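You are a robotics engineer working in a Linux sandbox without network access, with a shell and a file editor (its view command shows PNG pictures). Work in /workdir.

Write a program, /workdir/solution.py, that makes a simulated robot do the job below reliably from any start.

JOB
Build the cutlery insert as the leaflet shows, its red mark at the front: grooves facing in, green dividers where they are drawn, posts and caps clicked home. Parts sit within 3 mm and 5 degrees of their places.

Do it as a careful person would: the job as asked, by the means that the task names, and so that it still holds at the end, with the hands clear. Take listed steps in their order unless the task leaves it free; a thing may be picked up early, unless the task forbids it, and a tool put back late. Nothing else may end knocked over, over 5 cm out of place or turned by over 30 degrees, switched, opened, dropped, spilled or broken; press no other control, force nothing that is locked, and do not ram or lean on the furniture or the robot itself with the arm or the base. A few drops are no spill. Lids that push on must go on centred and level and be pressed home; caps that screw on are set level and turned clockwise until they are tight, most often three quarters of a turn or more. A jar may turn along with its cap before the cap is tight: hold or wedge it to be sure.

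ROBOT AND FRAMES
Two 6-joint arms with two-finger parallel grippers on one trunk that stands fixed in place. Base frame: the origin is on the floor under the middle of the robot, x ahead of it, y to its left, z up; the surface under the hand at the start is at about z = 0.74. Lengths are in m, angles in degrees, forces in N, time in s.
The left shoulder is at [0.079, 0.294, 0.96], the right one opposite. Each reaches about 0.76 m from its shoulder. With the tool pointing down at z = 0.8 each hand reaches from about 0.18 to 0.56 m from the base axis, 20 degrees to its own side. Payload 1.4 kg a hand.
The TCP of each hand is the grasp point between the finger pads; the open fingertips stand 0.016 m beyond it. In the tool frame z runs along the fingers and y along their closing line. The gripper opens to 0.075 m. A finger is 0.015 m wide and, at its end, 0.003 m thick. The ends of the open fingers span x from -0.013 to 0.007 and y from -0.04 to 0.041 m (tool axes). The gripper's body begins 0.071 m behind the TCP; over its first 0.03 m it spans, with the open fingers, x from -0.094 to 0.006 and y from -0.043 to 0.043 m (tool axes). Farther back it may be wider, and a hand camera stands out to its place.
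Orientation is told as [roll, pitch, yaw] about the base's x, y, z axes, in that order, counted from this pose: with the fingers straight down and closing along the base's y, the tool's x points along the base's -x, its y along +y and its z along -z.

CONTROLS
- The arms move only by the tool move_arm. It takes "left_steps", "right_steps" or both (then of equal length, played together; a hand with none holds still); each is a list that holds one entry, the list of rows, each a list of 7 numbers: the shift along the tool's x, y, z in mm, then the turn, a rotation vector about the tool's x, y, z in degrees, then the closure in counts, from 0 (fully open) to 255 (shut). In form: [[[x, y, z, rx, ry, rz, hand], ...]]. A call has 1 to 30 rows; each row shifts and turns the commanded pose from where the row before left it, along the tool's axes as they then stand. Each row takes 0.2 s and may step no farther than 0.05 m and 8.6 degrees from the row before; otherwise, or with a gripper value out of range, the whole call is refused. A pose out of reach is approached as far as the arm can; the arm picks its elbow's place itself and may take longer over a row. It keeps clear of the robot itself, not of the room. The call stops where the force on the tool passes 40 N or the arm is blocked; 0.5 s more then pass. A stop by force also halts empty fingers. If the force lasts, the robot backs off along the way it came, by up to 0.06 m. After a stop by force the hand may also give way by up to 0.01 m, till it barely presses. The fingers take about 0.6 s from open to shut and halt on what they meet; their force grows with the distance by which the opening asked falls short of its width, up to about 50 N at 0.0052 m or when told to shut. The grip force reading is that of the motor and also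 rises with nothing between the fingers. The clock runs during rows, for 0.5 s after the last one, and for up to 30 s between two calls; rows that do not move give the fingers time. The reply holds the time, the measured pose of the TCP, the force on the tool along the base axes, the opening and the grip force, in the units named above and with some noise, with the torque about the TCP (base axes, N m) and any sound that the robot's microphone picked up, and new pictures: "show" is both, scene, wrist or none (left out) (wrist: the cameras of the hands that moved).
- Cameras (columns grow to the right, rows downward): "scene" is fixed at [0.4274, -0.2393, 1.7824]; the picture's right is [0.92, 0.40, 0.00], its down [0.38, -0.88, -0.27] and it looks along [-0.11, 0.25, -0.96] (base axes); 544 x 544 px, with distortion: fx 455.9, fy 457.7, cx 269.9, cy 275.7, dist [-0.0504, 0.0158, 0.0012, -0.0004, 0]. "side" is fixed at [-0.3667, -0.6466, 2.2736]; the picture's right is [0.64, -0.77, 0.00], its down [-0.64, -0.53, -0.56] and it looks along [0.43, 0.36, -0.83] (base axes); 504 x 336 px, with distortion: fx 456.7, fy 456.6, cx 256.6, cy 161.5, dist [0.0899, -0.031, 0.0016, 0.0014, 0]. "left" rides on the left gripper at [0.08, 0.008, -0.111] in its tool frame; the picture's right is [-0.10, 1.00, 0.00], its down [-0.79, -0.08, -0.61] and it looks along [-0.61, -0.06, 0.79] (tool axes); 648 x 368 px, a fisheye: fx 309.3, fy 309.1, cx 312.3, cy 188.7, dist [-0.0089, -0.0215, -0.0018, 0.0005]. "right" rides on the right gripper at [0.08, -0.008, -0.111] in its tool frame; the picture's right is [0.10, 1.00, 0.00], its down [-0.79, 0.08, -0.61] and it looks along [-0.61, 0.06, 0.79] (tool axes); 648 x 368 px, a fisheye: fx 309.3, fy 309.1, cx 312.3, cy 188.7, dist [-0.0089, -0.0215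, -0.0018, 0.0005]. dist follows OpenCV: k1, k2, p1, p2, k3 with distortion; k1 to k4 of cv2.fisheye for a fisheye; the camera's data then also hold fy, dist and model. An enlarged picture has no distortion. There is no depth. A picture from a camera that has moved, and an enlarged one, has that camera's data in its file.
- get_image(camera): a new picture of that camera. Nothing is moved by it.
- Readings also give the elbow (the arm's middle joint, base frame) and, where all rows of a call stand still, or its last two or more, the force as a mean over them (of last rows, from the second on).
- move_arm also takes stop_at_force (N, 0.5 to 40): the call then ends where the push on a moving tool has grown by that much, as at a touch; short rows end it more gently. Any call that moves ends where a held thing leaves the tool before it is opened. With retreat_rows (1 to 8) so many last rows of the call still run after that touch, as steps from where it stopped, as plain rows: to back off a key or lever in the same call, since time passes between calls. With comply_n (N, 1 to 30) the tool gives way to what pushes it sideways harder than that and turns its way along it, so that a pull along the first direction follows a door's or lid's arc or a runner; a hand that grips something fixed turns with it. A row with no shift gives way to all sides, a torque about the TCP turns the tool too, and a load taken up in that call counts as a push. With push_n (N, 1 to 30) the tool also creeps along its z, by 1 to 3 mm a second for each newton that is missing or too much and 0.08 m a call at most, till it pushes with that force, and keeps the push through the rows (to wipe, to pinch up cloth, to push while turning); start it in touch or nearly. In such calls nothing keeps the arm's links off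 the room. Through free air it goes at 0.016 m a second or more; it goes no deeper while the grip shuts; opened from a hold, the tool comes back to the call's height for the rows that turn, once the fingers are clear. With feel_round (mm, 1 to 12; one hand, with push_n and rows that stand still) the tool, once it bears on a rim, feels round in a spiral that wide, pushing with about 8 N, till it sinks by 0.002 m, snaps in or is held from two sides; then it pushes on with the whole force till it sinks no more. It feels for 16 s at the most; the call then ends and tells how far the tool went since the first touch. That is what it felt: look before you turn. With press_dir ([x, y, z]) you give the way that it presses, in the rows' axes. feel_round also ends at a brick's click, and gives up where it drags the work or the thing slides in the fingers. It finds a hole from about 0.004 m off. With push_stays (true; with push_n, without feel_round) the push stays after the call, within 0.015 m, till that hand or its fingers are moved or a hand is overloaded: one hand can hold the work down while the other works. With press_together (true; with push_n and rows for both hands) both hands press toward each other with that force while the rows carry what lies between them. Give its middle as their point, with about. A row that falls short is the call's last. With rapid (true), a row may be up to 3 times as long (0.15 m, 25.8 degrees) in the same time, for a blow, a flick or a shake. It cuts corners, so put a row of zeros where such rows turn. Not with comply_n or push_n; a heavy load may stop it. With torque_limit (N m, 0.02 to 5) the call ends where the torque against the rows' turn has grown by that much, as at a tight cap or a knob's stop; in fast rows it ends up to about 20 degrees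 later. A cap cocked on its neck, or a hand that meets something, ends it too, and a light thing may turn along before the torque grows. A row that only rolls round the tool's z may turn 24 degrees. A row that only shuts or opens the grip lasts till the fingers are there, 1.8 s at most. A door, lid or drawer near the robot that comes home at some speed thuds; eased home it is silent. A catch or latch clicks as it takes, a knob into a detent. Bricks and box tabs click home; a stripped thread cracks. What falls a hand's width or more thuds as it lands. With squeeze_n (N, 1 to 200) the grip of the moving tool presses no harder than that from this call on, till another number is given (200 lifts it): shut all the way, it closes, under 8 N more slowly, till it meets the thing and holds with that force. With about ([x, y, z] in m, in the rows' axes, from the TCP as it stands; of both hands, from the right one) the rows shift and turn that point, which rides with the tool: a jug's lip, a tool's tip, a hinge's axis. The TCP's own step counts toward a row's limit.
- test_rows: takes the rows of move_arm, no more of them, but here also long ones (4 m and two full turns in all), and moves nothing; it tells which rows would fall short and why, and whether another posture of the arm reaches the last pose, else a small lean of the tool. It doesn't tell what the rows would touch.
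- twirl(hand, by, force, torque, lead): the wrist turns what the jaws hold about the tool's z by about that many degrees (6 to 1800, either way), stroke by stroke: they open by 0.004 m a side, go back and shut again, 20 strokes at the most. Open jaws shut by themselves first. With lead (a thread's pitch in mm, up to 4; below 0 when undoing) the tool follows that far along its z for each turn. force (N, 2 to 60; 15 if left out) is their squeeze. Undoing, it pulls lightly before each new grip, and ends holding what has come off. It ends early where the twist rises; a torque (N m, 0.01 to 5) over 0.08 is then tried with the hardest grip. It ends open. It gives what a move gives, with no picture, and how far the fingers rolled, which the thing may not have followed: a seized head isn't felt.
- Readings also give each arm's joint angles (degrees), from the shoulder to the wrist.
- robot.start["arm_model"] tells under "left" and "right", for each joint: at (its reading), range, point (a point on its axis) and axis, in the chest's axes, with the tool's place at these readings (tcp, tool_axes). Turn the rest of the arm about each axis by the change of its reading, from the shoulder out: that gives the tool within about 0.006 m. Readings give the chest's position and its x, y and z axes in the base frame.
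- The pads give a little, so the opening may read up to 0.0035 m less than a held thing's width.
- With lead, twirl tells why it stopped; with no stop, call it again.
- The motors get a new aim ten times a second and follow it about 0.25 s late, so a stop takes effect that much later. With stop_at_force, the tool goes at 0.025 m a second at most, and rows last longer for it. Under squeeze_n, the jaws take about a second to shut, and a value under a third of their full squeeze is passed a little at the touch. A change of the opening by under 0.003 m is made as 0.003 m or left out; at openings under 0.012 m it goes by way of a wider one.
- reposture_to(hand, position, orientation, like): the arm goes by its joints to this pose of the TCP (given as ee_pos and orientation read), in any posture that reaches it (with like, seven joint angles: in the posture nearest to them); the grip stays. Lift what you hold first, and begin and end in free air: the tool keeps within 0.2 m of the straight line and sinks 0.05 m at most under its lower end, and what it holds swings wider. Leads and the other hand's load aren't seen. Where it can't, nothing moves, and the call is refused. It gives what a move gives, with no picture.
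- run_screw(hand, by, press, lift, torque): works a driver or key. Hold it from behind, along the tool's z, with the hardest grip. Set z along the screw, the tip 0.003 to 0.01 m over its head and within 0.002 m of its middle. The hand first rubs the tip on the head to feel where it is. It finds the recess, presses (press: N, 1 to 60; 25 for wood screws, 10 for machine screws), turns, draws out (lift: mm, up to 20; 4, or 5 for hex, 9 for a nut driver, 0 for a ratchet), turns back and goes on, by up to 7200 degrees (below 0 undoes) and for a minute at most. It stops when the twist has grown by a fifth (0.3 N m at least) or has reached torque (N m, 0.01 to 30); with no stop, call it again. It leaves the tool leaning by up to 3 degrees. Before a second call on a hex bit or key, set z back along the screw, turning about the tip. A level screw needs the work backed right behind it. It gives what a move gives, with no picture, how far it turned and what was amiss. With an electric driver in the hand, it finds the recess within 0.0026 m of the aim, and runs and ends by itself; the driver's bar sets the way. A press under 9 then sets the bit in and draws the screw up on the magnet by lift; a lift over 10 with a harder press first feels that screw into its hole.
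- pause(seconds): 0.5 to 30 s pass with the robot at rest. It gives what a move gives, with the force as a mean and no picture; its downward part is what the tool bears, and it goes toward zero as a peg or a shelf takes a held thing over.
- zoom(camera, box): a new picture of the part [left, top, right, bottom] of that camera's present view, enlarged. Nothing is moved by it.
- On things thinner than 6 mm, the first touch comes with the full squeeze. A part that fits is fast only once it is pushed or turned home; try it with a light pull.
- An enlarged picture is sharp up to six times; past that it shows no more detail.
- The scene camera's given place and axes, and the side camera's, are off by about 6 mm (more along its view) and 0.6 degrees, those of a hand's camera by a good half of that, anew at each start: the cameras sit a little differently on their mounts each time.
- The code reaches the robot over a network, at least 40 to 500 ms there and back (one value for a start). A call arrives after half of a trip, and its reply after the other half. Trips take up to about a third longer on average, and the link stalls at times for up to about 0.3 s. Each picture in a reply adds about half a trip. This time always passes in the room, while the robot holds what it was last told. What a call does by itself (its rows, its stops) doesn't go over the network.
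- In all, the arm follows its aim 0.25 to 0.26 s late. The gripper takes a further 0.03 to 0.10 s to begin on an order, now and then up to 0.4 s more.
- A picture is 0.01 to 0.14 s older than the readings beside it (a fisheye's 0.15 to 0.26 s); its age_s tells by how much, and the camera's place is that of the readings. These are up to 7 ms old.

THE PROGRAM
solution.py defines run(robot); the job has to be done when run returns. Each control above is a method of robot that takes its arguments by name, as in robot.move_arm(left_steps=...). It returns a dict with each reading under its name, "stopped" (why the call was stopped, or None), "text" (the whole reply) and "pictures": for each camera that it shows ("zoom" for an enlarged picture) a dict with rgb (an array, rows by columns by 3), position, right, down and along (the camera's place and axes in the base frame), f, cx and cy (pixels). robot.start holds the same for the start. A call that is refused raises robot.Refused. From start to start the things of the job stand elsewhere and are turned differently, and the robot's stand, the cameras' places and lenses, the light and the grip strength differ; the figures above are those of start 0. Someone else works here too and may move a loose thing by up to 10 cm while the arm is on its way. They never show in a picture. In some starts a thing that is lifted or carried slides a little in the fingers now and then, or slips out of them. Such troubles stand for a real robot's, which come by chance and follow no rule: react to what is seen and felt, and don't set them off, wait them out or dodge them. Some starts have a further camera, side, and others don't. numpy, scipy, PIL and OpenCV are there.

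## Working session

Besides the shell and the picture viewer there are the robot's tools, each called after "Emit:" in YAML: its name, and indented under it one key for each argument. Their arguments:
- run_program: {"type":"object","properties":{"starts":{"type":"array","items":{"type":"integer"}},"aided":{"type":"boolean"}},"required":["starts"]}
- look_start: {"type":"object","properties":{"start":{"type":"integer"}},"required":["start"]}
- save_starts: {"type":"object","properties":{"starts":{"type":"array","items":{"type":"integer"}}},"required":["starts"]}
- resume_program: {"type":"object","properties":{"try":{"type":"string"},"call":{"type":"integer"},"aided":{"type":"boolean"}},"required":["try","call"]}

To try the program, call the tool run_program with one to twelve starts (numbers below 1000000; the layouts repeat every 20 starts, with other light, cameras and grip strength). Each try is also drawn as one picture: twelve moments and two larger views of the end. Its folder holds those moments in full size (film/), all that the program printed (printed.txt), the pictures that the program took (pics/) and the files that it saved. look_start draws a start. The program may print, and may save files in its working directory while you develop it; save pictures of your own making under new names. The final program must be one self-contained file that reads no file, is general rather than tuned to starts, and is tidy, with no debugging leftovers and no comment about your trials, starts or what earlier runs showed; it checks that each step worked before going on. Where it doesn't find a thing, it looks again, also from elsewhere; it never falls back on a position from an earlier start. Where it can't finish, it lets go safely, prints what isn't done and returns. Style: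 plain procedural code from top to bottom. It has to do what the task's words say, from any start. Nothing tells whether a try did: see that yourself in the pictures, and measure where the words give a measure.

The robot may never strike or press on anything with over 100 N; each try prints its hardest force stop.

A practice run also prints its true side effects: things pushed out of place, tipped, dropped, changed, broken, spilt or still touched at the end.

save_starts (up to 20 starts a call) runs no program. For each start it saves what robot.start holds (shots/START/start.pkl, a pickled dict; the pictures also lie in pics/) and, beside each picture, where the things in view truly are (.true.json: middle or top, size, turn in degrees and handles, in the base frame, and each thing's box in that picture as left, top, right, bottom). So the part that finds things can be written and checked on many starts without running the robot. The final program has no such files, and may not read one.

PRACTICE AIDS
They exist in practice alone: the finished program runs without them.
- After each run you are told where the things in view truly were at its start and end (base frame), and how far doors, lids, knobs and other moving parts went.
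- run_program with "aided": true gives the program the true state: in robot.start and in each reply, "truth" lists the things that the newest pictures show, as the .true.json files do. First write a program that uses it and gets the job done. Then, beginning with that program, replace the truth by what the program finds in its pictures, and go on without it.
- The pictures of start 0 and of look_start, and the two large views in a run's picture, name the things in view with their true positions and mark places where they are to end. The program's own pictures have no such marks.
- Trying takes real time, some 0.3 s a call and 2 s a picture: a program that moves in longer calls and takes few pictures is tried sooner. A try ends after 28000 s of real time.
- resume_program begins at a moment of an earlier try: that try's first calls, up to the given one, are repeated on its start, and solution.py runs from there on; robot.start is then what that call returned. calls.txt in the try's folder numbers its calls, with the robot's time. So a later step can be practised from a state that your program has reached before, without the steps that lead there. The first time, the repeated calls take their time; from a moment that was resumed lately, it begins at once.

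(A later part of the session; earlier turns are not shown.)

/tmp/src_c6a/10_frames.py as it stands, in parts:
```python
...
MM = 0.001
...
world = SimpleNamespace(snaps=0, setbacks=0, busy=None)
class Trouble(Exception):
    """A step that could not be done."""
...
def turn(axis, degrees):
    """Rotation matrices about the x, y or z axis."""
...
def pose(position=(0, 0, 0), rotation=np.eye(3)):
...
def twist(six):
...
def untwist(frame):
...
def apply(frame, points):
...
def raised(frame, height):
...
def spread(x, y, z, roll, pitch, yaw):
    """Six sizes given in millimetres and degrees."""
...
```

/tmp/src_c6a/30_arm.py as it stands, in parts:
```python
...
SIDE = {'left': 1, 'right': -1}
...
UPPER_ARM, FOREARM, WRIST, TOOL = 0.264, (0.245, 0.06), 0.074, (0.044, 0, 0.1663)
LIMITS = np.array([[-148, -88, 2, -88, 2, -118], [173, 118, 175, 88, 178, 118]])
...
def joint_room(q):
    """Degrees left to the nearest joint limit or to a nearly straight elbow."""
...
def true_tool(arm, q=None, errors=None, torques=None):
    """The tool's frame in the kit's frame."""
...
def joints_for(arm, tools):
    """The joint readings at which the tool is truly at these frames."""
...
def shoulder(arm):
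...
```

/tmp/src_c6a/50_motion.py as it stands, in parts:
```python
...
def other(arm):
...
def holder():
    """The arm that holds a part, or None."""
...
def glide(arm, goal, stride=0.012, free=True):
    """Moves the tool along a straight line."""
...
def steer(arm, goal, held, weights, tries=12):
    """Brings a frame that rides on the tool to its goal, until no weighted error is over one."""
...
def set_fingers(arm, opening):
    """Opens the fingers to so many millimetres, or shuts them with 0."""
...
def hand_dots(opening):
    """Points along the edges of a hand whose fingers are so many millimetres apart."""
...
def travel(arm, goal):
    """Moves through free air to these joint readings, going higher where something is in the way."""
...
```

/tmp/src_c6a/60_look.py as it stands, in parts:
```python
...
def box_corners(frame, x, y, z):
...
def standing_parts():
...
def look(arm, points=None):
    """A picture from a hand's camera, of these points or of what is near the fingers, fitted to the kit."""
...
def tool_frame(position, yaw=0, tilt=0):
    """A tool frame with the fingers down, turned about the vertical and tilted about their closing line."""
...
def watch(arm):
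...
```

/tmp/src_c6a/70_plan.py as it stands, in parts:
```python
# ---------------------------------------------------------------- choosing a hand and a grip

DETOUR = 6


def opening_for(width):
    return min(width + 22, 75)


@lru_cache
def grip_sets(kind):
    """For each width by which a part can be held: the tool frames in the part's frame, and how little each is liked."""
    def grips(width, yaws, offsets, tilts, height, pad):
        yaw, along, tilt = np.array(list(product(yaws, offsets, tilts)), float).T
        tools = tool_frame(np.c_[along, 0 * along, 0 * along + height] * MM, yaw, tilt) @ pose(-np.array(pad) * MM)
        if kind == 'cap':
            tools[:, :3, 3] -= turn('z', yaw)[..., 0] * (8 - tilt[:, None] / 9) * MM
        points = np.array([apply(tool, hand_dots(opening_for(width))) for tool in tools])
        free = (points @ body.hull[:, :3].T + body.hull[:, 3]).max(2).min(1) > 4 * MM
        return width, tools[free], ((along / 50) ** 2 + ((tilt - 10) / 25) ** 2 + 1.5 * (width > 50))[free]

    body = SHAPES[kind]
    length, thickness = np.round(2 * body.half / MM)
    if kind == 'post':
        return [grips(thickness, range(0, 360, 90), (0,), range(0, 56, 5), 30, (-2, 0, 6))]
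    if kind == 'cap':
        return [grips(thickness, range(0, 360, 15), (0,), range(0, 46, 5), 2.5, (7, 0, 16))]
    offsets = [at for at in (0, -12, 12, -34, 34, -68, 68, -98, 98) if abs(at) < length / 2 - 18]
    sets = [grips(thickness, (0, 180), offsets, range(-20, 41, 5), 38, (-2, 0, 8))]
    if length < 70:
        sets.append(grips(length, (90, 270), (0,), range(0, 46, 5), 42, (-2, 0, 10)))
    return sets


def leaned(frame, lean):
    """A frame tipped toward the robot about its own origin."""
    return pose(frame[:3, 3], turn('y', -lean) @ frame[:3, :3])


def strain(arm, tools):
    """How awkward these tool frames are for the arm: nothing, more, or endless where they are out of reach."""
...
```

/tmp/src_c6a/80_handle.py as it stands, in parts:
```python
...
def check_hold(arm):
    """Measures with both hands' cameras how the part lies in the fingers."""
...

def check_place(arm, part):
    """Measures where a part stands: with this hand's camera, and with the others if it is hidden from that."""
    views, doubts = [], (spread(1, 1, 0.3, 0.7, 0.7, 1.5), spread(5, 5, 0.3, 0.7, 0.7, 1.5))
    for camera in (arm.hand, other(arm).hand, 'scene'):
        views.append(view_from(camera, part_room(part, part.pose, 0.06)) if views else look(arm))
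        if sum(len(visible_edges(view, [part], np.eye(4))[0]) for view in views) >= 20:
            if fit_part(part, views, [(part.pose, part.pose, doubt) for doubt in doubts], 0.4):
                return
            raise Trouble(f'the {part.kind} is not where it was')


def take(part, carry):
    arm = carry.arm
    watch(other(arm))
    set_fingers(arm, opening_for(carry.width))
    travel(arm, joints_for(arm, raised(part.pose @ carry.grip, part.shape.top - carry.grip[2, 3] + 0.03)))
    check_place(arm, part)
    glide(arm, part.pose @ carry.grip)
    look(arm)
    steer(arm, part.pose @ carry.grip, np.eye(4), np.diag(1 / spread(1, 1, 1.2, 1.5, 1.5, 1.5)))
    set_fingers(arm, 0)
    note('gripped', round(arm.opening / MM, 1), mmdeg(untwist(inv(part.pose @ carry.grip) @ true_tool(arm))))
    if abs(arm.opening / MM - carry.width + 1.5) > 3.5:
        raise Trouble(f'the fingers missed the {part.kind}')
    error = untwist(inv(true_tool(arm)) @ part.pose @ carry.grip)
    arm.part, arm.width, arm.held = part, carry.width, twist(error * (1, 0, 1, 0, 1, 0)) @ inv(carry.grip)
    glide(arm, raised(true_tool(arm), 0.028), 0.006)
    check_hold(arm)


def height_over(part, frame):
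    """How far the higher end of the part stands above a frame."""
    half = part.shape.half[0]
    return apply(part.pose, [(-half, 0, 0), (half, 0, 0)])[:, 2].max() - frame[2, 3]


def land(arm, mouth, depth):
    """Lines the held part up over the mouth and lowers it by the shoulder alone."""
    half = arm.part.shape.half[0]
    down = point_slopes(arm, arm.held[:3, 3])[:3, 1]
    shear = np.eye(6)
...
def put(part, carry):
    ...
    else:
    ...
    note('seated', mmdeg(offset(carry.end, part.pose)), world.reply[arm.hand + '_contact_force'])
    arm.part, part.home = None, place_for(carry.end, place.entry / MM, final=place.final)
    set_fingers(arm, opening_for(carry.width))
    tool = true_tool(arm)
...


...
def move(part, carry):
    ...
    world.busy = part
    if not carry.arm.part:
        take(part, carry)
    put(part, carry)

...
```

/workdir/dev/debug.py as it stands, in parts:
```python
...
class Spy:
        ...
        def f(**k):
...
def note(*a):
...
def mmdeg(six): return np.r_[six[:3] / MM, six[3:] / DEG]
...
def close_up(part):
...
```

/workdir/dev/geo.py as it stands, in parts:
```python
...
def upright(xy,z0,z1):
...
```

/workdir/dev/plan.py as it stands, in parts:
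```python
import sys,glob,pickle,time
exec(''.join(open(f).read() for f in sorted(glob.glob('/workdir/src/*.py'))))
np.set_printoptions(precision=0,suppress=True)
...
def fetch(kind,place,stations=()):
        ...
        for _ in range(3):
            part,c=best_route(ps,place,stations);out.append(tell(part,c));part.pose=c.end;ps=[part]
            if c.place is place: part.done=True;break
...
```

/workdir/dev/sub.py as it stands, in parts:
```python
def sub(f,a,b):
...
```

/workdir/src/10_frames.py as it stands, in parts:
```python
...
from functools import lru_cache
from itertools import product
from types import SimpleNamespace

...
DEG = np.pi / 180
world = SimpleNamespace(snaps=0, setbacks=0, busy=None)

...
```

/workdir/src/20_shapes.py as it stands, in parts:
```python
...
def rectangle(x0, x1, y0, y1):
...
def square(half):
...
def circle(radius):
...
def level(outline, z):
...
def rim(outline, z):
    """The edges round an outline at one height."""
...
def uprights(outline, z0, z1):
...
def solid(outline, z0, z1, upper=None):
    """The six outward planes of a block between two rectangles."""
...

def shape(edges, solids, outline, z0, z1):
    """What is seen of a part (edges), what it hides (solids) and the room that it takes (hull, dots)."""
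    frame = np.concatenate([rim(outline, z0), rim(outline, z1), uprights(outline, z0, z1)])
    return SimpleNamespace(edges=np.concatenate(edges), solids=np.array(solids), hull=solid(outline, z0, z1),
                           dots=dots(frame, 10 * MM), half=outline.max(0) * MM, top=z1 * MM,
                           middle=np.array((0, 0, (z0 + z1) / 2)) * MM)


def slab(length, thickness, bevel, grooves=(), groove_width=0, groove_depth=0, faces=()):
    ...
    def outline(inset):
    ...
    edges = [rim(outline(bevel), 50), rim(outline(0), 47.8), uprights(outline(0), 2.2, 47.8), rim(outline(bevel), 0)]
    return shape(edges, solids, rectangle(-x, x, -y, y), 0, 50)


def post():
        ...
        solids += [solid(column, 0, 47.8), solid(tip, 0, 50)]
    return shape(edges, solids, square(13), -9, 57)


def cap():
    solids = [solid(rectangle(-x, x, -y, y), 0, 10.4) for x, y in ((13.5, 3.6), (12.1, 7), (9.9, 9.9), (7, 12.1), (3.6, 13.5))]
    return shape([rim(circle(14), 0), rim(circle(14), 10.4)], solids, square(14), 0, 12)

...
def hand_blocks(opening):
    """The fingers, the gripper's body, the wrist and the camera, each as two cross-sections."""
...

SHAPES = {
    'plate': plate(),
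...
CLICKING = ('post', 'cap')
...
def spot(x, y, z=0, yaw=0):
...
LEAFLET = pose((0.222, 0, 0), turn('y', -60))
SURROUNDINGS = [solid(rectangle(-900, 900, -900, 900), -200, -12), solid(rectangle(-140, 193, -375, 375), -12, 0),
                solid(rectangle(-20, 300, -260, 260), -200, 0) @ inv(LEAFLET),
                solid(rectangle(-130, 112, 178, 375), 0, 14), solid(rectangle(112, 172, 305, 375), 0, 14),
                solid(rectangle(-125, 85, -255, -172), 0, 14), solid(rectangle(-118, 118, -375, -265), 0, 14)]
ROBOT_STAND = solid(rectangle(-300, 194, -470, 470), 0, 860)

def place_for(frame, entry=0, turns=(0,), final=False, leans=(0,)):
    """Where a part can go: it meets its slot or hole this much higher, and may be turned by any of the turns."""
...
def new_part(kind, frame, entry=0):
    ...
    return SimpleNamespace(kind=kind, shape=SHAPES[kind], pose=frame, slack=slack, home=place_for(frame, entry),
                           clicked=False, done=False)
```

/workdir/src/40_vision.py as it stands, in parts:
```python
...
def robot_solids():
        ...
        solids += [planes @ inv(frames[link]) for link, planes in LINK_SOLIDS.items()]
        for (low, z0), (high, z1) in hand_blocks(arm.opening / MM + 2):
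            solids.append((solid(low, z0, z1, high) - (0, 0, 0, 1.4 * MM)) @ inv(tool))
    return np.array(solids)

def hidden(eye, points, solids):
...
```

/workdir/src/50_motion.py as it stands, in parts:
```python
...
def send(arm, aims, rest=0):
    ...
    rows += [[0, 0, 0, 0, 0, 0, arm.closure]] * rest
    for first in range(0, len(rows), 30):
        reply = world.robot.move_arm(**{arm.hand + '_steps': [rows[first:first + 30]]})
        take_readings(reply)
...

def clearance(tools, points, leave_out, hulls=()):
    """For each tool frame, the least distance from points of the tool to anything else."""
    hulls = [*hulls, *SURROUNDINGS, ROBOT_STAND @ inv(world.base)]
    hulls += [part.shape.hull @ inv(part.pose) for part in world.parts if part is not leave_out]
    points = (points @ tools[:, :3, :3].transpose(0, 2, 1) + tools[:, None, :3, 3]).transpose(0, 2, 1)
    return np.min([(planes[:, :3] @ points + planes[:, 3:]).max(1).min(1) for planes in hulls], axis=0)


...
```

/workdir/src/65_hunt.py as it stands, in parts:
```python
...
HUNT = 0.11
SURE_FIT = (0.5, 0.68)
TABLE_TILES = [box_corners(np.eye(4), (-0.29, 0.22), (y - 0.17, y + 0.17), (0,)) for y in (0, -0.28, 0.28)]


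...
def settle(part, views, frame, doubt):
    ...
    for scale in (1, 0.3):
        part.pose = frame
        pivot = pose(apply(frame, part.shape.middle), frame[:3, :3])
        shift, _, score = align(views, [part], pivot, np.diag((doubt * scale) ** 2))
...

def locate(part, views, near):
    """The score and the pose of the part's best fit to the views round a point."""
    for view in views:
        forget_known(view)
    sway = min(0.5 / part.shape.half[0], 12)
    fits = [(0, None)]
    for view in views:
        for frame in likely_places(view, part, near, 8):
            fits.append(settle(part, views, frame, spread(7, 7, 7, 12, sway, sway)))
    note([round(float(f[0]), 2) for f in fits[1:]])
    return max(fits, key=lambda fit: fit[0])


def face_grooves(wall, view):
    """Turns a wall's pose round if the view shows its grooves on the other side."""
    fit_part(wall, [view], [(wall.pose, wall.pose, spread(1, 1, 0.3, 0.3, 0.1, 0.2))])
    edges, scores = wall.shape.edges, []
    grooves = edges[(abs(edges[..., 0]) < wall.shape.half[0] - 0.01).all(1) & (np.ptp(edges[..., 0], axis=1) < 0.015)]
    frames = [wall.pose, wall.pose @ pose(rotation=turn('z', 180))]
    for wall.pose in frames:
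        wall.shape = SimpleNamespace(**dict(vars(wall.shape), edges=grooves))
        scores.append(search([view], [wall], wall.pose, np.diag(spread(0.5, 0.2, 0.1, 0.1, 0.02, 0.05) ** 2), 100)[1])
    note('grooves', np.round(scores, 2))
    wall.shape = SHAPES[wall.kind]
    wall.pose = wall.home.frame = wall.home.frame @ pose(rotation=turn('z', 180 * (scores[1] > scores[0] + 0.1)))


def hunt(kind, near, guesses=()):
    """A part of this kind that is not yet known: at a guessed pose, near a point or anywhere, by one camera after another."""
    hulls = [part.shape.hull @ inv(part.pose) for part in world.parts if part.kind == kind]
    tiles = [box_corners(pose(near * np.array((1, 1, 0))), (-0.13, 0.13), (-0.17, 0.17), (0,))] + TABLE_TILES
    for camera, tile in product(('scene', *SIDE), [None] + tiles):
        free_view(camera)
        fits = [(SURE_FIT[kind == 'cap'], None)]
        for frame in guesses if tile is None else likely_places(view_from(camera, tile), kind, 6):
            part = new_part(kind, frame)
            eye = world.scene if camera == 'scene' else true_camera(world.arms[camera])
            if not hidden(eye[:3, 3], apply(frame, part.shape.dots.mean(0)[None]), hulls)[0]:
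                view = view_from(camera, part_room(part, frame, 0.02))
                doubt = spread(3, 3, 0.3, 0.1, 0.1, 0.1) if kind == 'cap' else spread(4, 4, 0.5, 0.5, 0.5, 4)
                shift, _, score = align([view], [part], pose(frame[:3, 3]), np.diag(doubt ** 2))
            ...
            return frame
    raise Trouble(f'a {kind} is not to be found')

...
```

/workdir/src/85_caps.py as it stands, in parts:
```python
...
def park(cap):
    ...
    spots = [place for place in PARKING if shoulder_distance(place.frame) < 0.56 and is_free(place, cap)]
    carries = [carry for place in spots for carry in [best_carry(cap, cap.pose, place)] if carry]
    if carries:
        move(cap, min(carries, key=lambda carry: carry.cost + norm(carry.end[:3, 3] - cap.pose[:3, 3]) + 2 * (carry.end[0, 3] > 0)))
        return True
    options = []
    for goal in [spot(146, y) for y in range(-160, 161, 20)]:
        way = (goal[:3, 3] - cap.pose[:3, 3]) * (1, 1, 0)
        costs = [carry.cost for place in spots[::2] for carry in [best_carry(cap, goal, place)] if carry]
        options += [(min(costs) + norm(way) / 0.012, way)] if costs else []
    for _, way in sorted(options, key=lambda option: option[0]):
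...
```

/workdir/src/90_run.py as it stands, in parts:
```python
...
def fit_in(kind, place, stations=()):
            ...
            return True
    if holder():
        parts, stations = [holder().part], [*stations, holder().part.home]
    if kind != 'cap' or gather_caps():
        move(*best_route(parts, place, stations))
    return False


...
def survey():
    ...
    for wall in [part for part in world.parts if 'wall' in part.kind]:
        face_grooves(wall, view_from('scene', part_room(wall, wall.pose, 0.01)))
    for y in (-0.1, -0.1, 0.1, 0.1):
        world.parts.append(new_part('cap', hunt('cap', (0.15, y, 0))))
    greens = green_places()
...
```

View /workdir/v/a.png

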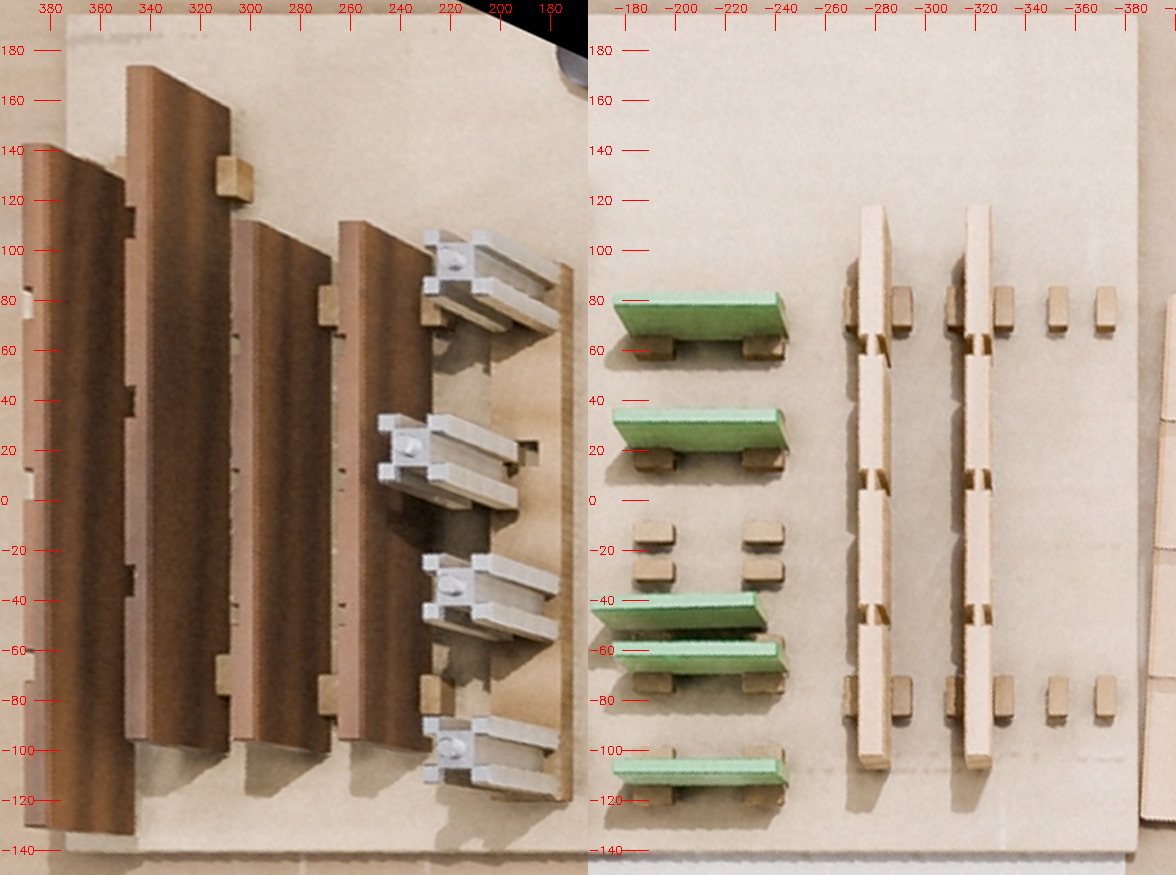

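```bash
cd /workdir && cp -r src /tmp/src_c7a
cat > /tmp/ed1.py <<'E'
import sys;sys.path.insert(0,'dev')
from sub import sub
sub('20','''def shape(edges, solids, outline, z0, z1):
    """What is seen of a part (edges), what it hides (solids) and the room that it takes (hull, dots)."""
    frame = np.concatenate([rim(outline, z0), rim(outline, z1), uprights(outline, z0, z1)])
    return SimpleNamespace(edges=np.concatenate(edges), solids=np.array(solids), hull=solid(outline, z0, z1),
                           dots=dots(frame, 10 * MM), half=outline.max(0) * MM, top=z1 * MM,
                           middle=np.array((0, 0, (z0 + z1) / 2)) * MM)
''','''def shape(edges, solids, outline, z0, z1, marks=None):
    """What is seen of a part (edges), what it hides (solids), the room that it takes (hull, dots) and the
    edges that tell which way round it is (marks)."""
    frame = np.concatenate([rim(outline, z0), rim(outline, z1), uprights(outline, z0, z1)])
    return SimpleNamespace(edges=np.concatenate(edges), solids=np.array(solids), hull=solid(outline, z0, z1),
                           dots=dots(frame, 10 * MM), half=outline.max(0) * MM, top=z1 * MM, marks=marks,
                           middle=np.array((0, 0, (z0 + z1) / 2)) * MM)
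''')
sub('20','''    return shape(edges, solids, rectangle(-x, x, -y, y), 0, 50)
''','''    marks = np.array([edge for edge in np.concatenate(edges) if abs(edge[:, 0]).max() < (x - 10) * MM and np.ptp(edge[:, 0]) < 0.015])
    return shape(edges, solids, rectangle(-x, x, -y, y), 0, 50, marks)
''')
sub('20','''    return shape(edges, solids, square(13), -9, 57)
''','''    return shape(edges, solids, square(13), -9, 57, np.concatenate(edges[1:3] + edges[3::4] + [rim(circle(3.5), 57)]))
''')
sub('20','''square(14), 0, 12)''','''square(14), 0, 12, rim(circle(5.5), 0))''')
sub('20','''                solid(rectangle(-20, 300, -260, 260), -200, 0) @ inv(LEAFLET),
                solid(rectangle(-130, 112, 178, 375), 0, 14), solid(rectangle(112, 172, 305, 375), 0, 14),
                solid(rectangle(-125, 85, -255, -172), 0, 14), solid(rectangle(-118, 118, -375, -265), 0, 14)]
''','''                solid(rectangle(-20, 300, -260, 260), -200, 0) @ inv(LEAFLET), solid(rectangle(-121, 97, 178, 206), 0, 10)]
SURROUNDINGS += [solid(rectangle(*row), 0, 14) for row in (  # the racks' pegs
    (-86, -62, 226, 375), (68, 84, 226, 293), (122, 138, 308, 375), (-121, 81, -198, -182), (-121, 81, -242, -226),
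    (-86, -70, -375, -266), (70, 86, -375, -266))]
''')
sub('20','''                           clicked=False, done=False)''','''                           fallen=False, clicked=False, done=False)''')
sub('20','''SHAPES = {''','''def hand_solids(opening):
    return [solid(low, z0, z1, high) for (low, z0), (high, z1) in hand_blocks(opening)]


SHAPES = {''')
sub('40','''        for (low, z0), (high, z1) in hand_blocks(arm.opening / MM + 2):
            solids.append((solid(low, z0, z1, high) - (0, 0, 0, 1.4 * MM)) @ inv(tool))
''','''        solids += [(planes - (0, 0, 0, 1.4 * MM)) @ inv(tool) for planes in hand_solids(arm.opening / MM + 2)]
''')
sub('50','''def clearance(tools, points, leave_out, hulls=()):
    """For each tool frame, the least distance from points of the tool to anything else."""
    hulls = [*hulls, *SURROUNDINGS, ROBOT_STAND @ inv(world.base)]
    hulls += [part.shape.hull @ inv(part.pose) for part in world.parts if part is not leave_out]
    points = (points @ tools[:, :3, :3].transpose(0, 2, 1) + tools[:, None, :3, 3]).transpose(0, 2, 1)
    return np.min([(planes[:, :3] @ points + planes[:, 3:]).max(1).min(1) for planes in hulls], axis=0)
''','''def gaps(frames, points, hulls):
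    """For each frame, the least distance from points that ride on it to the hulls."""
    points = frames[:, :3, :3] @ points.T + frames[:, :3, 3:]
    return np.min([(planes[:, :3] @ points + planes[:, 3:]).max(1).min(1) for planes in hulls], axis=0)


def clearance(tools, points, leave_out, hulls=()):
    """For each tool frame, the least distance from points of the tool to anything else."""
    parts = [part.shape.hull @ inv(part.pose) for part in world.parts if part is not leave_out]
    return gaps(tools, points, [*hulls, *parts, *SURROUNDINGS, ROBOT_STAND @ inv(world.base)])
''')
s=open('src/65_hunt.py').read()
a=s.index('def locate(');
s=s[:a]+'''def locate(part, views, near):
    """The score and the pose of the part's best fit round a point. One view can only find what rests level."""
    for view in views:
        forget_known(view)
    sway = min(0.5 / part.shape.half[0], 12)
    doubt = spread(7, 7, 7, 12, sway, sway) if len(views) > 1 else spread(4, 4, 0.3, 0.1, 0.1, 2)
    starts = [frame for view in views for frame in likely_places(view, part, near, 8) if len(views) > 1 or frame[2, 2] > 0.99]
    fits = [settle(part, views, frame, doubt) for frame in starts]
    note([round(float(f[0]), 2) for f in fits])
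    return max(fits, key=lambda fit: fit[0], default=(0, None))


def turned_over(part, frame, axis):
    middle = part.shape.middle
    return frame @ pose(middle, turn(axis, 180)) @ pose(-middle)


def marks_score(part, views, frame):
    """How well the views show the part's marks at a pose; middling if they are hidden."""
    marks = SimpleNamespace(pose=frame, shape=SimpleNamespace(edges=part.shape.marks, solids=part.shape.solids))
    return search(views, [marks], frame, np.diag(spread(0.5, 0.3, 0.3, 0.1, 0.02, 0.05) ** 2), 100)[1] or 0.3


def right_way_round(part, views, frame):
    """Of the poses that look nearly alike, the one whose marks the views show."""
    if frame[2, 2] < 0:
        frame = turned_over(part, frame, 'y')
    if 'divider' in part.kind or part.kind == 'post' and frame[2, 2] > 0.7:
        return frame
    options = [frame, turned_over(part, frame, 'z' if 'wall' in part.kind else 'y')]
    if part.kind in CLICKING and len(views) > 1:
        options = [settle(part, views, option, spread(1, 1, 2, 1, 1, 1))[1] for option in options]
    scores = [marks_score(part, views, option) for option in options]
    note('marks', part.kind, np.round(scores, 2))
    return options[int(scores[1] > scores[0] + 0.1)]


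def face_grooves(wall):
    """Finds out which way a wall in the rack has its grooves."""
    views = [view_from('scene', part_room(wall, wall.pose, 0.01))]
    fit_part(wall, views, [(wall.pose, wall.pose, spread(1, 1, 0.3, 0.3, 0.1, 0.2))])
    if right_way_round(wall, views, wall.pose)[0, 0] < 0:
        wall.home.frame = turned_over(wall, wall.home.frame, 'z')
    wall.pose = wall.home.frame


def hunt(part, near, at_a_glance=False):
    """The pose of a part that is not among the known ones: round a point, or else anywhere on the table."""
    spots = [near * np.array((1, 1, 0)), *sorted(TABLE_SPOTS, key=lambda at: norm(at - near))]
    for at, glance in [(spots[0], True)] * at_a_glance + [(at, False) for at in spots]:
        reach = HUNT + part.shape.half[0] / 2
        points = box_corners(pose(at), (-reach, reach), (-HUNT, HUNT), (0, 0.03))
        views = [view_from('scene', points)] if glance else views_round(points)
        score, frame = locate(part, views, at)
        if score > SURE_FIT[part.kind]:
            frame = right_way_round(part, views, frame)
            note('! found', part.kind, len(views), round(score, 2), (apply(frame, part.shape.middle) / MM).round(), frame[2, :3].round(2))
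            return frame
    raise Trouble(f'a {part.kind} is not to be found')


def find_again(part):
    """Looks for a part that may have been moved or dropped."""
    world.parts = [one for one in world.parts if one is not part]
    last = part.pose
    try:
        part.pose = last = hunt(part, apply(last, part.shape.middle))
    finally:
        part.pose = last
    world.parts.append(part)
    home = part.home.frame
    shifted = norm((part.pose - home)[:2, 3]) > 4 * MM or part.pose[2, 3] > home[2, 3] + max(part.home.entry, 3 * MM)
    if shifted or part.pose[2, 2] < 0.99:
        part.home, part.fallen, part.clicked = place_for(part.pose), True, False


'''
s=s.replace('''SURE_FIT = (0.5, 0.68)
TABLE_TILES = [box_corners(np.eye(4), (-0.29, 0.22), (y - 0.17, y + 0.17), (0,)) for y in (0, -0.28, 0.28)]
''','''SURE_FIT = {'post': 0.45, 'long wall': 0.45, 'short wall': 0.45, 'pale divider': 0.52, 'green divider': 0.56, 'cap': 0.68}
TABLE_SPOTS = np.array(list(product((-0.19, -0.03, 0.13), (-0.38, -0.19, 0, 0.19, 0.38), (0,))))
''')
open('src/65_hunt.py','w').write(s)
E
python3 /tmp/ed1.py && cat dev/sub.py
```

```text
def sub(f,a,b):
    import glob
    f=glob.glob('/workdir/src/%s*'%f)[0] if f[0].isdigit() else '/workdir/'+f
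    s=open(f).read();assert s.count(a)==1,(f,s.count(a),a);open(f,'w').write(s.replace(a,b))
```

```bash
cd /workdir && cat > /tmp/ed2.py <<'E'
import sys;sys.path.insert(0,'dev')
from sub import sub
sub('65','''    marks = SimpleNamespace(pose=frame,''','''    part.pose = frame
    marks = SimpleNamespace(pose=frame,''')
sub('65','''def hunt(part, near, at_a_glance=False):
    """The pose of a part that is not among the known ones: round a point, or else anywhere on the table."""
''','''def hunt(kind, near, at_a_glance=False):
    """The pose of a part that is not among the known ones: round a point, or else anywhere on the table."""
    part = new_part(kind, np.eye(4))
''')
sub('65','''SURE_FIT[part.kind]''','''SURE_FIT[kind]''')
sub('65','''    raise Trouble(f'a {part.kind} is not to be found')''','''    raise Trouble(f'a {kind} is not to be found')''')
sub('65','''    last = part.pose
    try:
        part.pose = last = hunt(part, apply(last, part.shape.middle))
    finally:
        part.pose = last
''','''    part.pose = hunt(part.kind, apply(part.pose, part.shape.middle))
''')
sub('90','''        face_grooves(wall, view_from('scene', part_room(wall, wall.pose, 0.01)))''','''        face_grooves(wall)''')
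sub('90','''hunt('cap', (0.15, y, 0))''','''hunt('cap', (0.15, y, 0), True)''')
open('src/70_plan.py','w').write('''# ---------------------------------------------------------------- choosing a hand and a grip

DETOUR = 6


def opening_for(width):
    return min(width + 22, 75)


def grip_set(width, opening, grips, costs):
    """Tool frames in a part's frame that hold it by one width, and how little each is liked."""
    return SimpleNamespace(width=width, opening=opening, grips=grips, costs=costs)


@lru_cache
def usual_grips(kind):
    """The grips from above on a part that stands upright."""
    def grips(width, yaws, offsets, tilts, height, pad):
        yaw, along, tilt = np.array(list(product(yaws, offsets, tilts)), float).T
        tools = tool_frame(np.c_[along, 0 * along, 0 * along + height] * MM, yaw, tilt) @ pose(-np.array(pad) * MM)
        if kind == 'cap':
            tools[:, :3, 3] -= turn('z', yaw)[..., 0] * (8 - tilt[:, None] / 9) * MM
        free = gaps(tools, hand_dots(opening_for(width)), [SHAPES[kind].hull]) > 4 * MM
        costs = (along / 50) ** 2 + ((tilt - 10) / 25) ** 2 + 1.5 * (width > 50)
        return grip_set(width, opening_for(width), tools[free], costs[free])

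    length, thickness = np.round(2 * SHAPES[kind].half / MM)
    if kind == 'post':
        return [grips(thickness, range(0, 360, 90), (0,), range(0, 56, 5), 30, (-2, 0, 6))]
    if kind == 'cap':
        return [grips(thickness, range(0, 360, 15), (0,), range(0, 46, 5), 2.5, (7, 0, 16))]
    offsets = [at for at in (0, -12, 12, -34, 34, -68, 68, -98, 98) if abs(at) < length / 2 - 18]
    sets = [grips(thickness, (0, 180), offsets, range(-20, 41, 5), 38, (-2, 0, 8))]
    if length < 70:
        sets.append(grips(length, (90, 270), (0,), range(0, 46, 5), 42, (-2, 0, 10)))
    return sets


@lru_cache
def rescue_grips(kind):
    """Grips from all sides, for a part that has fallen."""
    def grips(width, turns, long, short):
        def across(half):
            return np.linspace(-1, 1, 3 if half < 20 else 5 if half < 40 else 9) * (half - min(half / 2, 8))

        x, z, tilt = np.array(list(product(across(long), across(short), range(0, 360, 15)))).T
        tools = tool_frame(np.c_[x, 0 * x, z] * MM, 0, tilt) @ pose((MM, 0, -14 * MM))
        pad = np.array([*product((-7, -1, 5), (0,), (15, 13, 11, 8, 4, 0)), (-1, 0, -14)]) * MM
        touching = (abs(tools[:, ::2, :3] @ pad.T + tools[:, ::2, 3:]) < np.array([[long], [short]]) * MM).all(1)
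        share = touching[:, :-1].mean(1)
        block = solid(rectangle(-long, long, -width / 2, width / 2), -short, short)
        free = (share > 0.2) & ~touching[:, -1] & (gaps(tools, hand_dots(width + 10), [block]) > 4 * MM)
        tools = pose((0, 0, 5.2 * MM if kind == 'cap' else 25 * MM), turns[:, None]) @ tools[free]
        costs = 2 + 0.6 / share[free] + (x[free] / 50) ** 2
        return grip_set(width, width + 10, tools.reshape(-1, 4, 4), np.tile(costs, len(turns)))

    length, thickness = np.round(2 * SHAPES[kind].half / MM)
    if kind == 'post':
        return [grips(thickness, turn('z', range(0, 360, 90)), 13, 25)]
    if kind == 'cap':
        return [grips(thickness, turn('z', range(0, 360, 30)), 4, 5.2)]
    sets = [grips(thickness, turn('z', (0, 180)), length / 2, 25), grips(50, turn('x', (90, 270)), length / 2, thickness / 2)]
    if length < 70:
        sets.append(grips(length, turn('z', (90, 270)), thickness / 2, 25))
    return sets


def leaned(frame, lean):
    """A frame tipped toward the robot about its own origin."""
    return pose(frame[:3, 3], turn('y', -lean) @ frame[:3, :3])


def strain(arm, tools):
    """How awkward these tool frames are for the arm: nothing, more, or endless where they are out of reach."""
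    q = joints_for(arm, tools)
    to_limit = np.minimum(q - LIMITS[0], LIMITS[1] - q).min(-1)
    reached = (joint_room(q) > 0) & (to_limit > 3) & (SIDE[arm.hand] * tools[..., 1, 3] > -0.16)
    return np.where(reached, (np.maximum(62 - q[..., 2], 0) / 12) ** 2 + np.maximum(8 - to_limit, 0) / 2, np.inf)


def drawn_off(tools, start, distance):
    """Tool frames drawn away from a part at a pose: straight up if it stands, else back along the fingers."""
    return raised(tools, distance) if start[2, 2] > 0.98 else tools @ pose((0, 0, -distance))


def ways_to_hold(part, start, sets):
    """Each hand with those grips by which it can take the part from a pose. Setbacks bring other grips to the fore."""
    ways, random = [], np.random.default_rng(world.setbacks)
    for arm, choice in product(world.arms.values(), sets):
        tools = start @ choice.grips
        costs = choice.costs + np.maximum(strain(arm, tools), strain(arm, drawn_off(tools, start, 0.028)))
        costs += max(world.setbacks - 1, 0) * random.uniform(0, 3, len(costs))
        some = np.flatnonzero(costs < np.inf)
        some = some[clearance(drawn_off(tools[some], start, 0.003), hand_dots(choice.opening), part) > 2.5 * MM]
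        ways += [(arm, grip_set(choice.width, choice.opening, choice.grips[some], costs[some]))] if len(some) else []
    return ways


def ways_to_take(part):
    arm = holder()
    if arm:
        return [(arm, grip_set(arm.width, arm.width + 10, inv(arm.held)[None], np.zeros(1)))]
    return ways_to_hold(part, part.pose, usual_grips(part.kind) + (rescue_grips(part.kind) if part.fallen else []))


def carries(part, ways, place):
    """The ways for one hand to bring the part to a place, the easiest first."""
    options = []
    for (arm, choice), angle, lean in product(ways, place.turns, place.leans):
        end = place.frame @ pose(rotation=turn('z', angle))
        mouth = leaned(raised(end, place.entry), lean)
        release = mouth if lean else raised(end, place.entry / 2 * (choice.width > 50))
        placing = np.maximum(strain(arm, raised(mouth, 0.02) @ choice.grips), strain(arm, release @ choice.grips))
        costs = choice.costs + 1.5 * placing + (3 + lean / 3) * (lean > 0)
        options += [SimpleNamespace(cost=cost, arm=arm, grip=grip, width=choice.width, opening=choice.opening, end=end,
                                    mouth=mouth, release=release, lean=lean, place=place, giver=None)
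                    for cost, grip in zip(costs, choice.grips) if cost < np.inf]
    for carry in sorted(options, key=lambda option: option.cost)[:400]:
        tool = raised(carry.release, 0.003) @ carry.grip
        if clearance(tool[None], hand_dots(opening_for(carry.width)), part)[0] > 2.5 * MM:
            yield carry


def best_carry(part, ways, place):
    return next(carries(part, ways, place), None)


def is_free(place, part):
    """Whether a slot or hole is empty, or a spot on the open has room for the part."""
    distances = [norm(p.pose[:3, 3] - place.frame[:3, 3]) for p in standing_parts()[1:]]
    if place.entry:
        return min(distances) > 0.02
    return min(distances) > 0.05 and clearance(raised(place.frame, 0.02)[None], part.shape.dots, part)[0] > 0.015


def hands_apart(giver, carry):
    """Whether two hands keep clear of each other while one takes a part from the other."""
    taker = inv(giver.grip) @ carry.grip
    back = pose(np.outer((0, 0.03, 0.06), (0, 0, -1)))
    return gaps(np.r_[taker @ back, inv(back) @ taker], hand_dots(carry.opening), hand_solids(giver.opening)).min() > 6 * MM


def meeting_place(part, giver, carry):
    """The cost and the pose at which two hands can best hold the part together, each from its own side."""
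    middle = np.mean([shoulder(arm) for arm in world.arms.values()], axis=0) * (1, 1, 0)
    points = middle + list(product((0.28, 0.36), (-0.05, 0, 0.05), (0.18,)))
    frames = pose(points[:, None], Rotation.random(1500, 0).as_matrix()).reshape(-1, 4, 4) @ pose(-part.shape.middle)
    costs = 0
    for way in (giver, carry):
        tools = frames @ way.grip
        aside = SIDE[way.arm.hand] * (tools[:, 1, :3] @ -np.array(TOOL) + tools[:, 1, 3] - frames[:, 1, 3])
        costs = costs + np.maximum(strain(way.arm, tools), strain(way.arm, tools @ pose((0, 0, -0.06))))
        costs = costs + 2 * (1 + tools[:, 2, :3] @ way.arm.mount[:3, 2]) + np.where(aside > 0.06, 0, np.inf)
    for i in np.argsort(costs)[:10]:
        bodies = [(frames[i] @ way.grip, hand_dots(way.opening)) for way in (giver, carry)] + [(frames[i], part.shape.dots)]
        if min(clearance(frame[None], points, part)[0] for frame, points in bodies) > 0.03:
            return costs[i], frames[i]
    return np.inf, None


def best_handover(part, ways, goals):
    """A carry to one of the goals that begins by taking the part from the other hand, with its cost; or None."""
    givers = [SimpleNamespace(cost=cost, arm=arm, grip=grip, width=choice.width, opening=choice.opening)
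              for arm, choice in ways for cost, grip in zip(choice.costs, choice.grips)]
    anyhow = list(product(world.arms.values(), usual_grips(part.kind)))
    takers = [(carry.cost + onward, carry) for onward, goal in goals[:8] for carry in islice(carries(part, anyhow, goal), 150)]
    pairs = [(giver.cost + cost, giver, carry) for giver in givers for cost, carry in takers if giver.arm is not carry.arm]
    pairs = sorted(Random(0).sample(pairs, min(len(pairs), 3000)), key=lambda pair: pair[0])
    options = []
    for cost, giver, carry in islice((pair for pair in pairs if hands_apart(*pair[1:])), 40):
        meeting, frame = meeting_place(part, giver, carry)
        if meeting < np.inf:
            options.append((cost + meeting, SimpleNamespace(**dict(vars(carry), giver=giver, meeting=frame))))
    return min(options, key=lambda option: option[0], default=None)


def best_route(parts, place, stations=()):
    """The part to take and its first carry on the easiest way to the place, or None.

    The way may lead over a station, or from hand to hand for a part that has fallen or is held awry.
    """
    ways = [(part, ways_to_take(part)) for part in parts]
    routes = [(carry.cost, part, carry) for part, own in ways for carry in [best_carry(part, own, place)] if carry]
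    goals = [(0, place)]
    if min([route[0] for route in routes], default=np.inf) > DETOUR:
        for station in filter(lambda station: is_free(station, parts[0]), stations):
            second = best_carry(parts[0], ways_to_hold(parts[0], station.frame, usual_grips(parts[0].kind)), place)
            goals += [(second.cost + DETOUR, station)] if second else []
        routes += [(carry.cost + onward, part, carry) for (part, own), (onward, station) in product(ways, goals[1:])
                   for carry in [best_carry(part, own, station)] if carry]
    for part, own in ways:
        if not routes and (part.fallen or holder()):
            handover = best_handover(part, own, sorted(goals, key=lambda goal: goal[0]))
            routes += [(handover[0], part, handover[1])] if handover else []
    return min(routes, key=lambda route: route[0])[1:] if routes else None


''')
sub('10','from itertools import product\n','from itertools import islice, product\nfrom random import Random\n')
E
python3 /tmp/ed2.py
```

```text
(no output)
```

```bash
cd /workdir && cat > /tmp/ed3.py <<'E'
import sys;sys.path.insert(0,'dev')
from sub import sub
s=open('src/80_handle.py').read()
a,b=s.index('def check_place'),s.index('def height_over')
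s=s[:a]+'''def check_place(arm, part):
    """Measures where a part is: with this hand's camera, and with the others if it is hidden from that."""
    views, doubts = [], [spread(1, 1, 0.3, 0.7, 0.7, 1.5), spread(5, 5, 0.3, 0.7, 0.7, 1.5)]
    doubts = [spread(2, 2, 2, 1.5, 1.5, 1.5), spread(5, 5, 5, 3, 3, 3)] if part.pose[2, 2] < 0.99 or holder() else doubts
    for camera in (arm.hand, other(arm).hand, 'scene'):
        views.append(view_from(camera, part_room(part, part.pose, 0.06)) if views else look(arm))
        if sum(len(visible_edges(view, [part], np.eye(4))[0]) for view in views) >= 20:
            if fit_part(part, views, [(part.pose, part.pose, doubt) for doubt in doubts], 0.4):
                return
            raise Trouble(f'the {part.kind} is not where it was')


def grasp(part, way, goal):
    """Closes a hand that hovers near a part on it, with the tool at the goal."""
    arm = way.arm
    glide(arm, goal)
    look(arm)
    steer(arm, goal, np.eye(4), np.diag(1 / spread(1, 1, 1.2, 1.5, 1.5, 1.5)))
    set_fingers(arm, 0)
    note('gripped', round(arm.opening / MM, 1), mmdeg(untwist(inv(goal) @ true_tool(arm))))
    if abs(arm.opening / MM - way.width + 1.5) > 3.5:
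        set_fingers(arm, way.opening)
        glide(arm, drawn_off(true_tool(arm), part.pose, 0.04), 0.008, False)
        raise Trouble(f'the fingers missed the {part.kind}')
    error = untwist(inv(true_tool(arm)) @ goal)
    arm.part, arm.width, arm.held = part, way.width, twist(error * (1, 0, 1, 0, 1, 0)) @ inv(way.grip)


def take(part, way):
    """Takes a part from where it stands or lies."""
    arm, start = way.arm, part.pose
    watch(other(arm))
    set_fingers(arm, way.opening)
    height = part.shape.top - way.grip[2, 3] + 0.03 if start[2, 2] > 0.98 else 0.05
    travel(arm, joints_for(arm, drawn_off(start @ way.grip, start, max(height, 0.02))))
    check_place(arm, part)
    grasp(part, way, part.pose @ way.grip)
    glide(arm, drawn_off(true_tool(arm), start, 0.028), 0.006)
    check_hold(arm)


def hand_over(part, carry):
    """Passes the held part to the other hand in mid-air."""
    giver, arm, back = carry.giver.arm, carry.arm, pose((0, 0, -0.06))
    watch(arm)
    travel(giver, joints_for(giver, carry.meeting @ inv(giver.held)))
    check_hold(giver)
    set_fingers(arm, carry.opening)
    travel(arm, joints_for(arm, part.pose @ carry.grip @ back))
    close_up(part)
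    check_place(arm, part)
    grasp(part, carry, part.pose @ carry.grip)
    giver.part = None
    set_fingers(giver, carry.giver.opening)
    glide(giver, true_tool(giver) @ back, 0.008)
    watch(giver)
    check_hold(arm)


'''+s[b:]
open('src/80_handle.py','w').write(s)
sub('80','''    if not carry.arm.part:
        take(part, carry)
    put(part, carry)''','''    if not holder():
        take(part, carry.giver or carry)
    if carry.giver:
        note('! handover', carry.giver.width, mmdeg(untwist(carry.giver.grip)).round(), mmdeg(untwist(carry.meeting)).round())
        hand_over(part, carry)
    put(part, carry)''')
sub('80','''    arm.part, part.home = None, place_for(carry.end, place.entry / MM, final=place.final)
    set_fingers(arm, opening_for(carry.width))''','''    arm.part, part.home, part.fallen = None, place_for(carry.end, place.entry / MM, final=place.final), False
    set_fingers(arm, opening_for(carry.width))''')
sub('85','''    carries = [carry for place in spots for carry in [best_carry(cap, cap.pose, place)] if carry]
    if carries:
        move(cap, min(carries, key=lambda carry: carry.cost + norm(carry.end[:3, 3] - cap.pose[:3, 3]) + 2 * (carry.end[0, 3] > 0)))
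        return True
    options = []
    for goal in [spot(146, y) for y in range(-160, 161, 20)]:
        way = (goal[:3, 3] - cap.pose[:3, 3]) * (1, 1, 0)
        costs = [carry.cost for place in spots[::2] for carry in [best_carry(cap, goal, place)] if carry]
''','''    ways = ways_to_take(cap)
    options = [(carry.cost + norm(carry.end[:3, 3] - cap.pose[:3, 3]) + 2 * (carry.end[0, 3] > 0), carry)
               for place in spots for carry in islice(carries(cap, ways, place), 1)]
    if ways and not options:
        options = handovers(cap, ways, [(0, place) for place in spots])
    if options:
        move(cap, min(options, key=first)[1])
        return True
    for goal in [spot(146, y) for y in range(-160, 161, 20)]:
        way, ways = (goal[:3, 3] - cap.pose[:3, 3]) * (1, 1, 0), ways_to_hold(cap, goal, usual_grips('cap'))
        costs = [carry.cost for place in spots[::2] for carry in islice(carries(cap, ways, place), 1)]
''')
sub('70','''def best_handover(part, ways, goals):
    """A carry to one of the goals that begins by taking the part from the other hand, with its cost; or None."""''','''def handovers(part, ways, goals):
    """Carries to one of the goals that begin by taking the part from the other hand, each after its cost."""''')
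sub('70','''    return min(options, key=lambda option: option[0], default=None)
''','''    return options
''')
sub('70','''            handover = best_handover(part, own, sorted(goals, key=lambda goal: goal[0]))
            routes += [(handover[0], part, handover[1])] if handover else []
''','''            routes += [(cost, part, carry) for cost, carry in handovers(part, own, sorted(goals, key=first))]
''')
sub('10','''world = SimpleNamespace(''','''first = itemgetter(0)
world = SimpleNamespace(''')
sub('10','from random import','from operator import itemgetter\nfrom random import')
sub('50','''    for first in range(0, len(rows), 30):
        reply = world.robot.move_arm(**{arm.hand + '_steps': [rows[first:first + 30]]})''','''    for start in range(0, len(rows), 30):
        reply = world.robot.move_arm(**{arm.hand + '_steps': [rows[start:start + 30]]})''')
sub('70','''        routes += [(carry.cost + onward''','''        routes += [(carry.cost + onward''')
sub('90','''        move(*best_route(parts, place, stations))
    return False
''','''        route = best_route([part for part in parts if part.fallen] or parts, place, stations) or best_route(parts, place, stations)
        if not route:
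            raise Trouble(f'no hand can bring a {kind} to its place')
        move(*route)
    return False
''')
sub('90','''    if holder():
        with suppress(Trouble):
            move(*best_route([holder().part], holder().part.home))
''','''    route = holder() and best_route([holder().part], holder().part.home)
    if route:
        with suppress(Trouble):
            move(*route)
''')
import re,glob
for f in glob.glob('src/*.py'):
    s=open(f).read();t=re.sub(r'key=lambda (\w+): \1\[0\]\)','key=first)',s);t=re.sub(r'key=lambda (\w+): \1\[0\],','key=first,',t)
    if t!=s: open(f,'w').write(t)
sub('dev/plan.py','''            part,c=best_route(ps,place,stations);''','''            r=best_route(ps,place,stations)
            if not r: raise Trouble()
            part,c=r;''')
E
python3 /tmp/ed3.py && grep -n "first" src/*.py | grep -v "key=first" ; cd dev && python3 plan.py "[(.39,0),(.54,.05)]" | cut -c1-150
```

```text
src/10_frames.py:20:first = itemgetter(0)
src/65_hunt.py:89:    """Resting poses round a point at which the view shows edges like those of the part, the likeliest first."""
src/70_plan.py:107:    """The ways for one hand to bring the part to a place, the easiest first."""
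src/70_plan.py:178:    """The part to take and its first carry on the easiest way to the place, or None.
src/90_run.py:42:    """Lifts the hands clear. Fingers that hold nothing for sure are opened first."""
0.39 0
   post [ 108. -138.] l c0.0 x0 t15 q140/68 ->st[-108. -138.]0 | r c0.0 x-3 t10 q132/70
   post [108. 138.] l c0.0 x-0 t10 q123/69
   post [-108. -138.] l c0.0 x0 t15 q109/68
   post [-108.  138.] l c0.0 x-3 t10 q88/131
   long  [108.   0.] l c4.0 x67 t-5 q58/63
   long  [-108.    0.] l c0.0 x-3 t10 q107/99
   short [   0. -138.] l c1.5 x-19 t40 q152/64
   short [  0. 138.] l c0.0 x-3 t10 q117/86 ->st[-25.   0.]-120 | l c0.0 x3 t10 q85/101
   pale  [ 0. 69.] r c0.2 x-5 t20 q129/64
   pale  [0. 0.] r c0.0 x-3 t10 q117/73
   pale  [  0. -69.] r c0.0 x-3 t10 q116/90
   green [ 52. 104.] r c1.3 x-6 t35 q146/60
   green [ 52. -34.] r c0.0 x-3 t10 q130/65
   green [ 0. 34.] r c0.0 x-4 t15 q121/70
   green [-52. 104.] r c0.1 x-16 t15 q109/66
   green [ -52. -104.] r c0.0 x-3 t10 q93/109
   cap [ 108. -138.] r c0.0 x-3 t10 q68/67
   cap [108. 138.] l c0.0 x-3 t10 q68/67
   cap [-108. -138.] r c0.0 x-3 t10 q68/128
   cap [-108.  138.] l c0.0 x-3 t10 q68/128
4.0 s
0.54 0.05
   post [ 108. -138.] l c0.0 x-3 t10 q103/100 ->st[-108.  138.]0 | r c2.4 x-0 t45 q56/62
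   post [108. 138.] l c1.4 x-5 t35 q76/58
   post [-108. -138.] l c0.6 x-5 t30 q111/65
   post [-108.  138.] l c0.0 x-3 t15 q65/106
   long  [108.   0.] l c0.1 x-16 t15 q64/65 ->st[-65.  35.]75 | l c12.9 x40 t35 LEAN24 q75/59
   long  [-108.    0.] l c0.2 x-5 t20 q66/82
   short [   0. -138.] l c3.3 x-75 t40 q131/63
   short [  0. 138.] l c0.2 x-3 t10 q65/60 ->st[-45.  35.]75 | l c0.1 x16 t15 q63/68
   pale  [ 0. 69.] r c7.0 x-75 t40 q129/47
   pale  [0. 0.] r c1.9 x-41 t40 q122/67
   pale  [  0. -69.] r c0.7 x-18 t30 q103/63
   green [ 52. 104.] r c0.3 x-17 t20 q103/63 ->st[ -52. -104.]90 | l c8.2 x6 t35 LEAN12 q60/63
   green [ 52. -34.] r c4.7 x0 t45 END q128/54
   green [ 0. 34.] r c6.8 x0 t45 END q116/48
   green [-52. 104.] r c2.1 x0 t30 END q83/67 ->st[-52. -34.]90 | l c0.3 x17 t20 q61/77
   green [ -52. -104.] r c2.1 x0 t30 END q64/85
   cap [ 108. -138.] r c2.0 x-7 t45 q87/66
   cap [108. 138.] l c1.4 x-7 t40 q147/65
   cap [-108. -138.] r c0.0 x-3 t10 q94/83
   cap [-108.  138.] l c0.0 x-3 t10 q113/97
11.4 s
```

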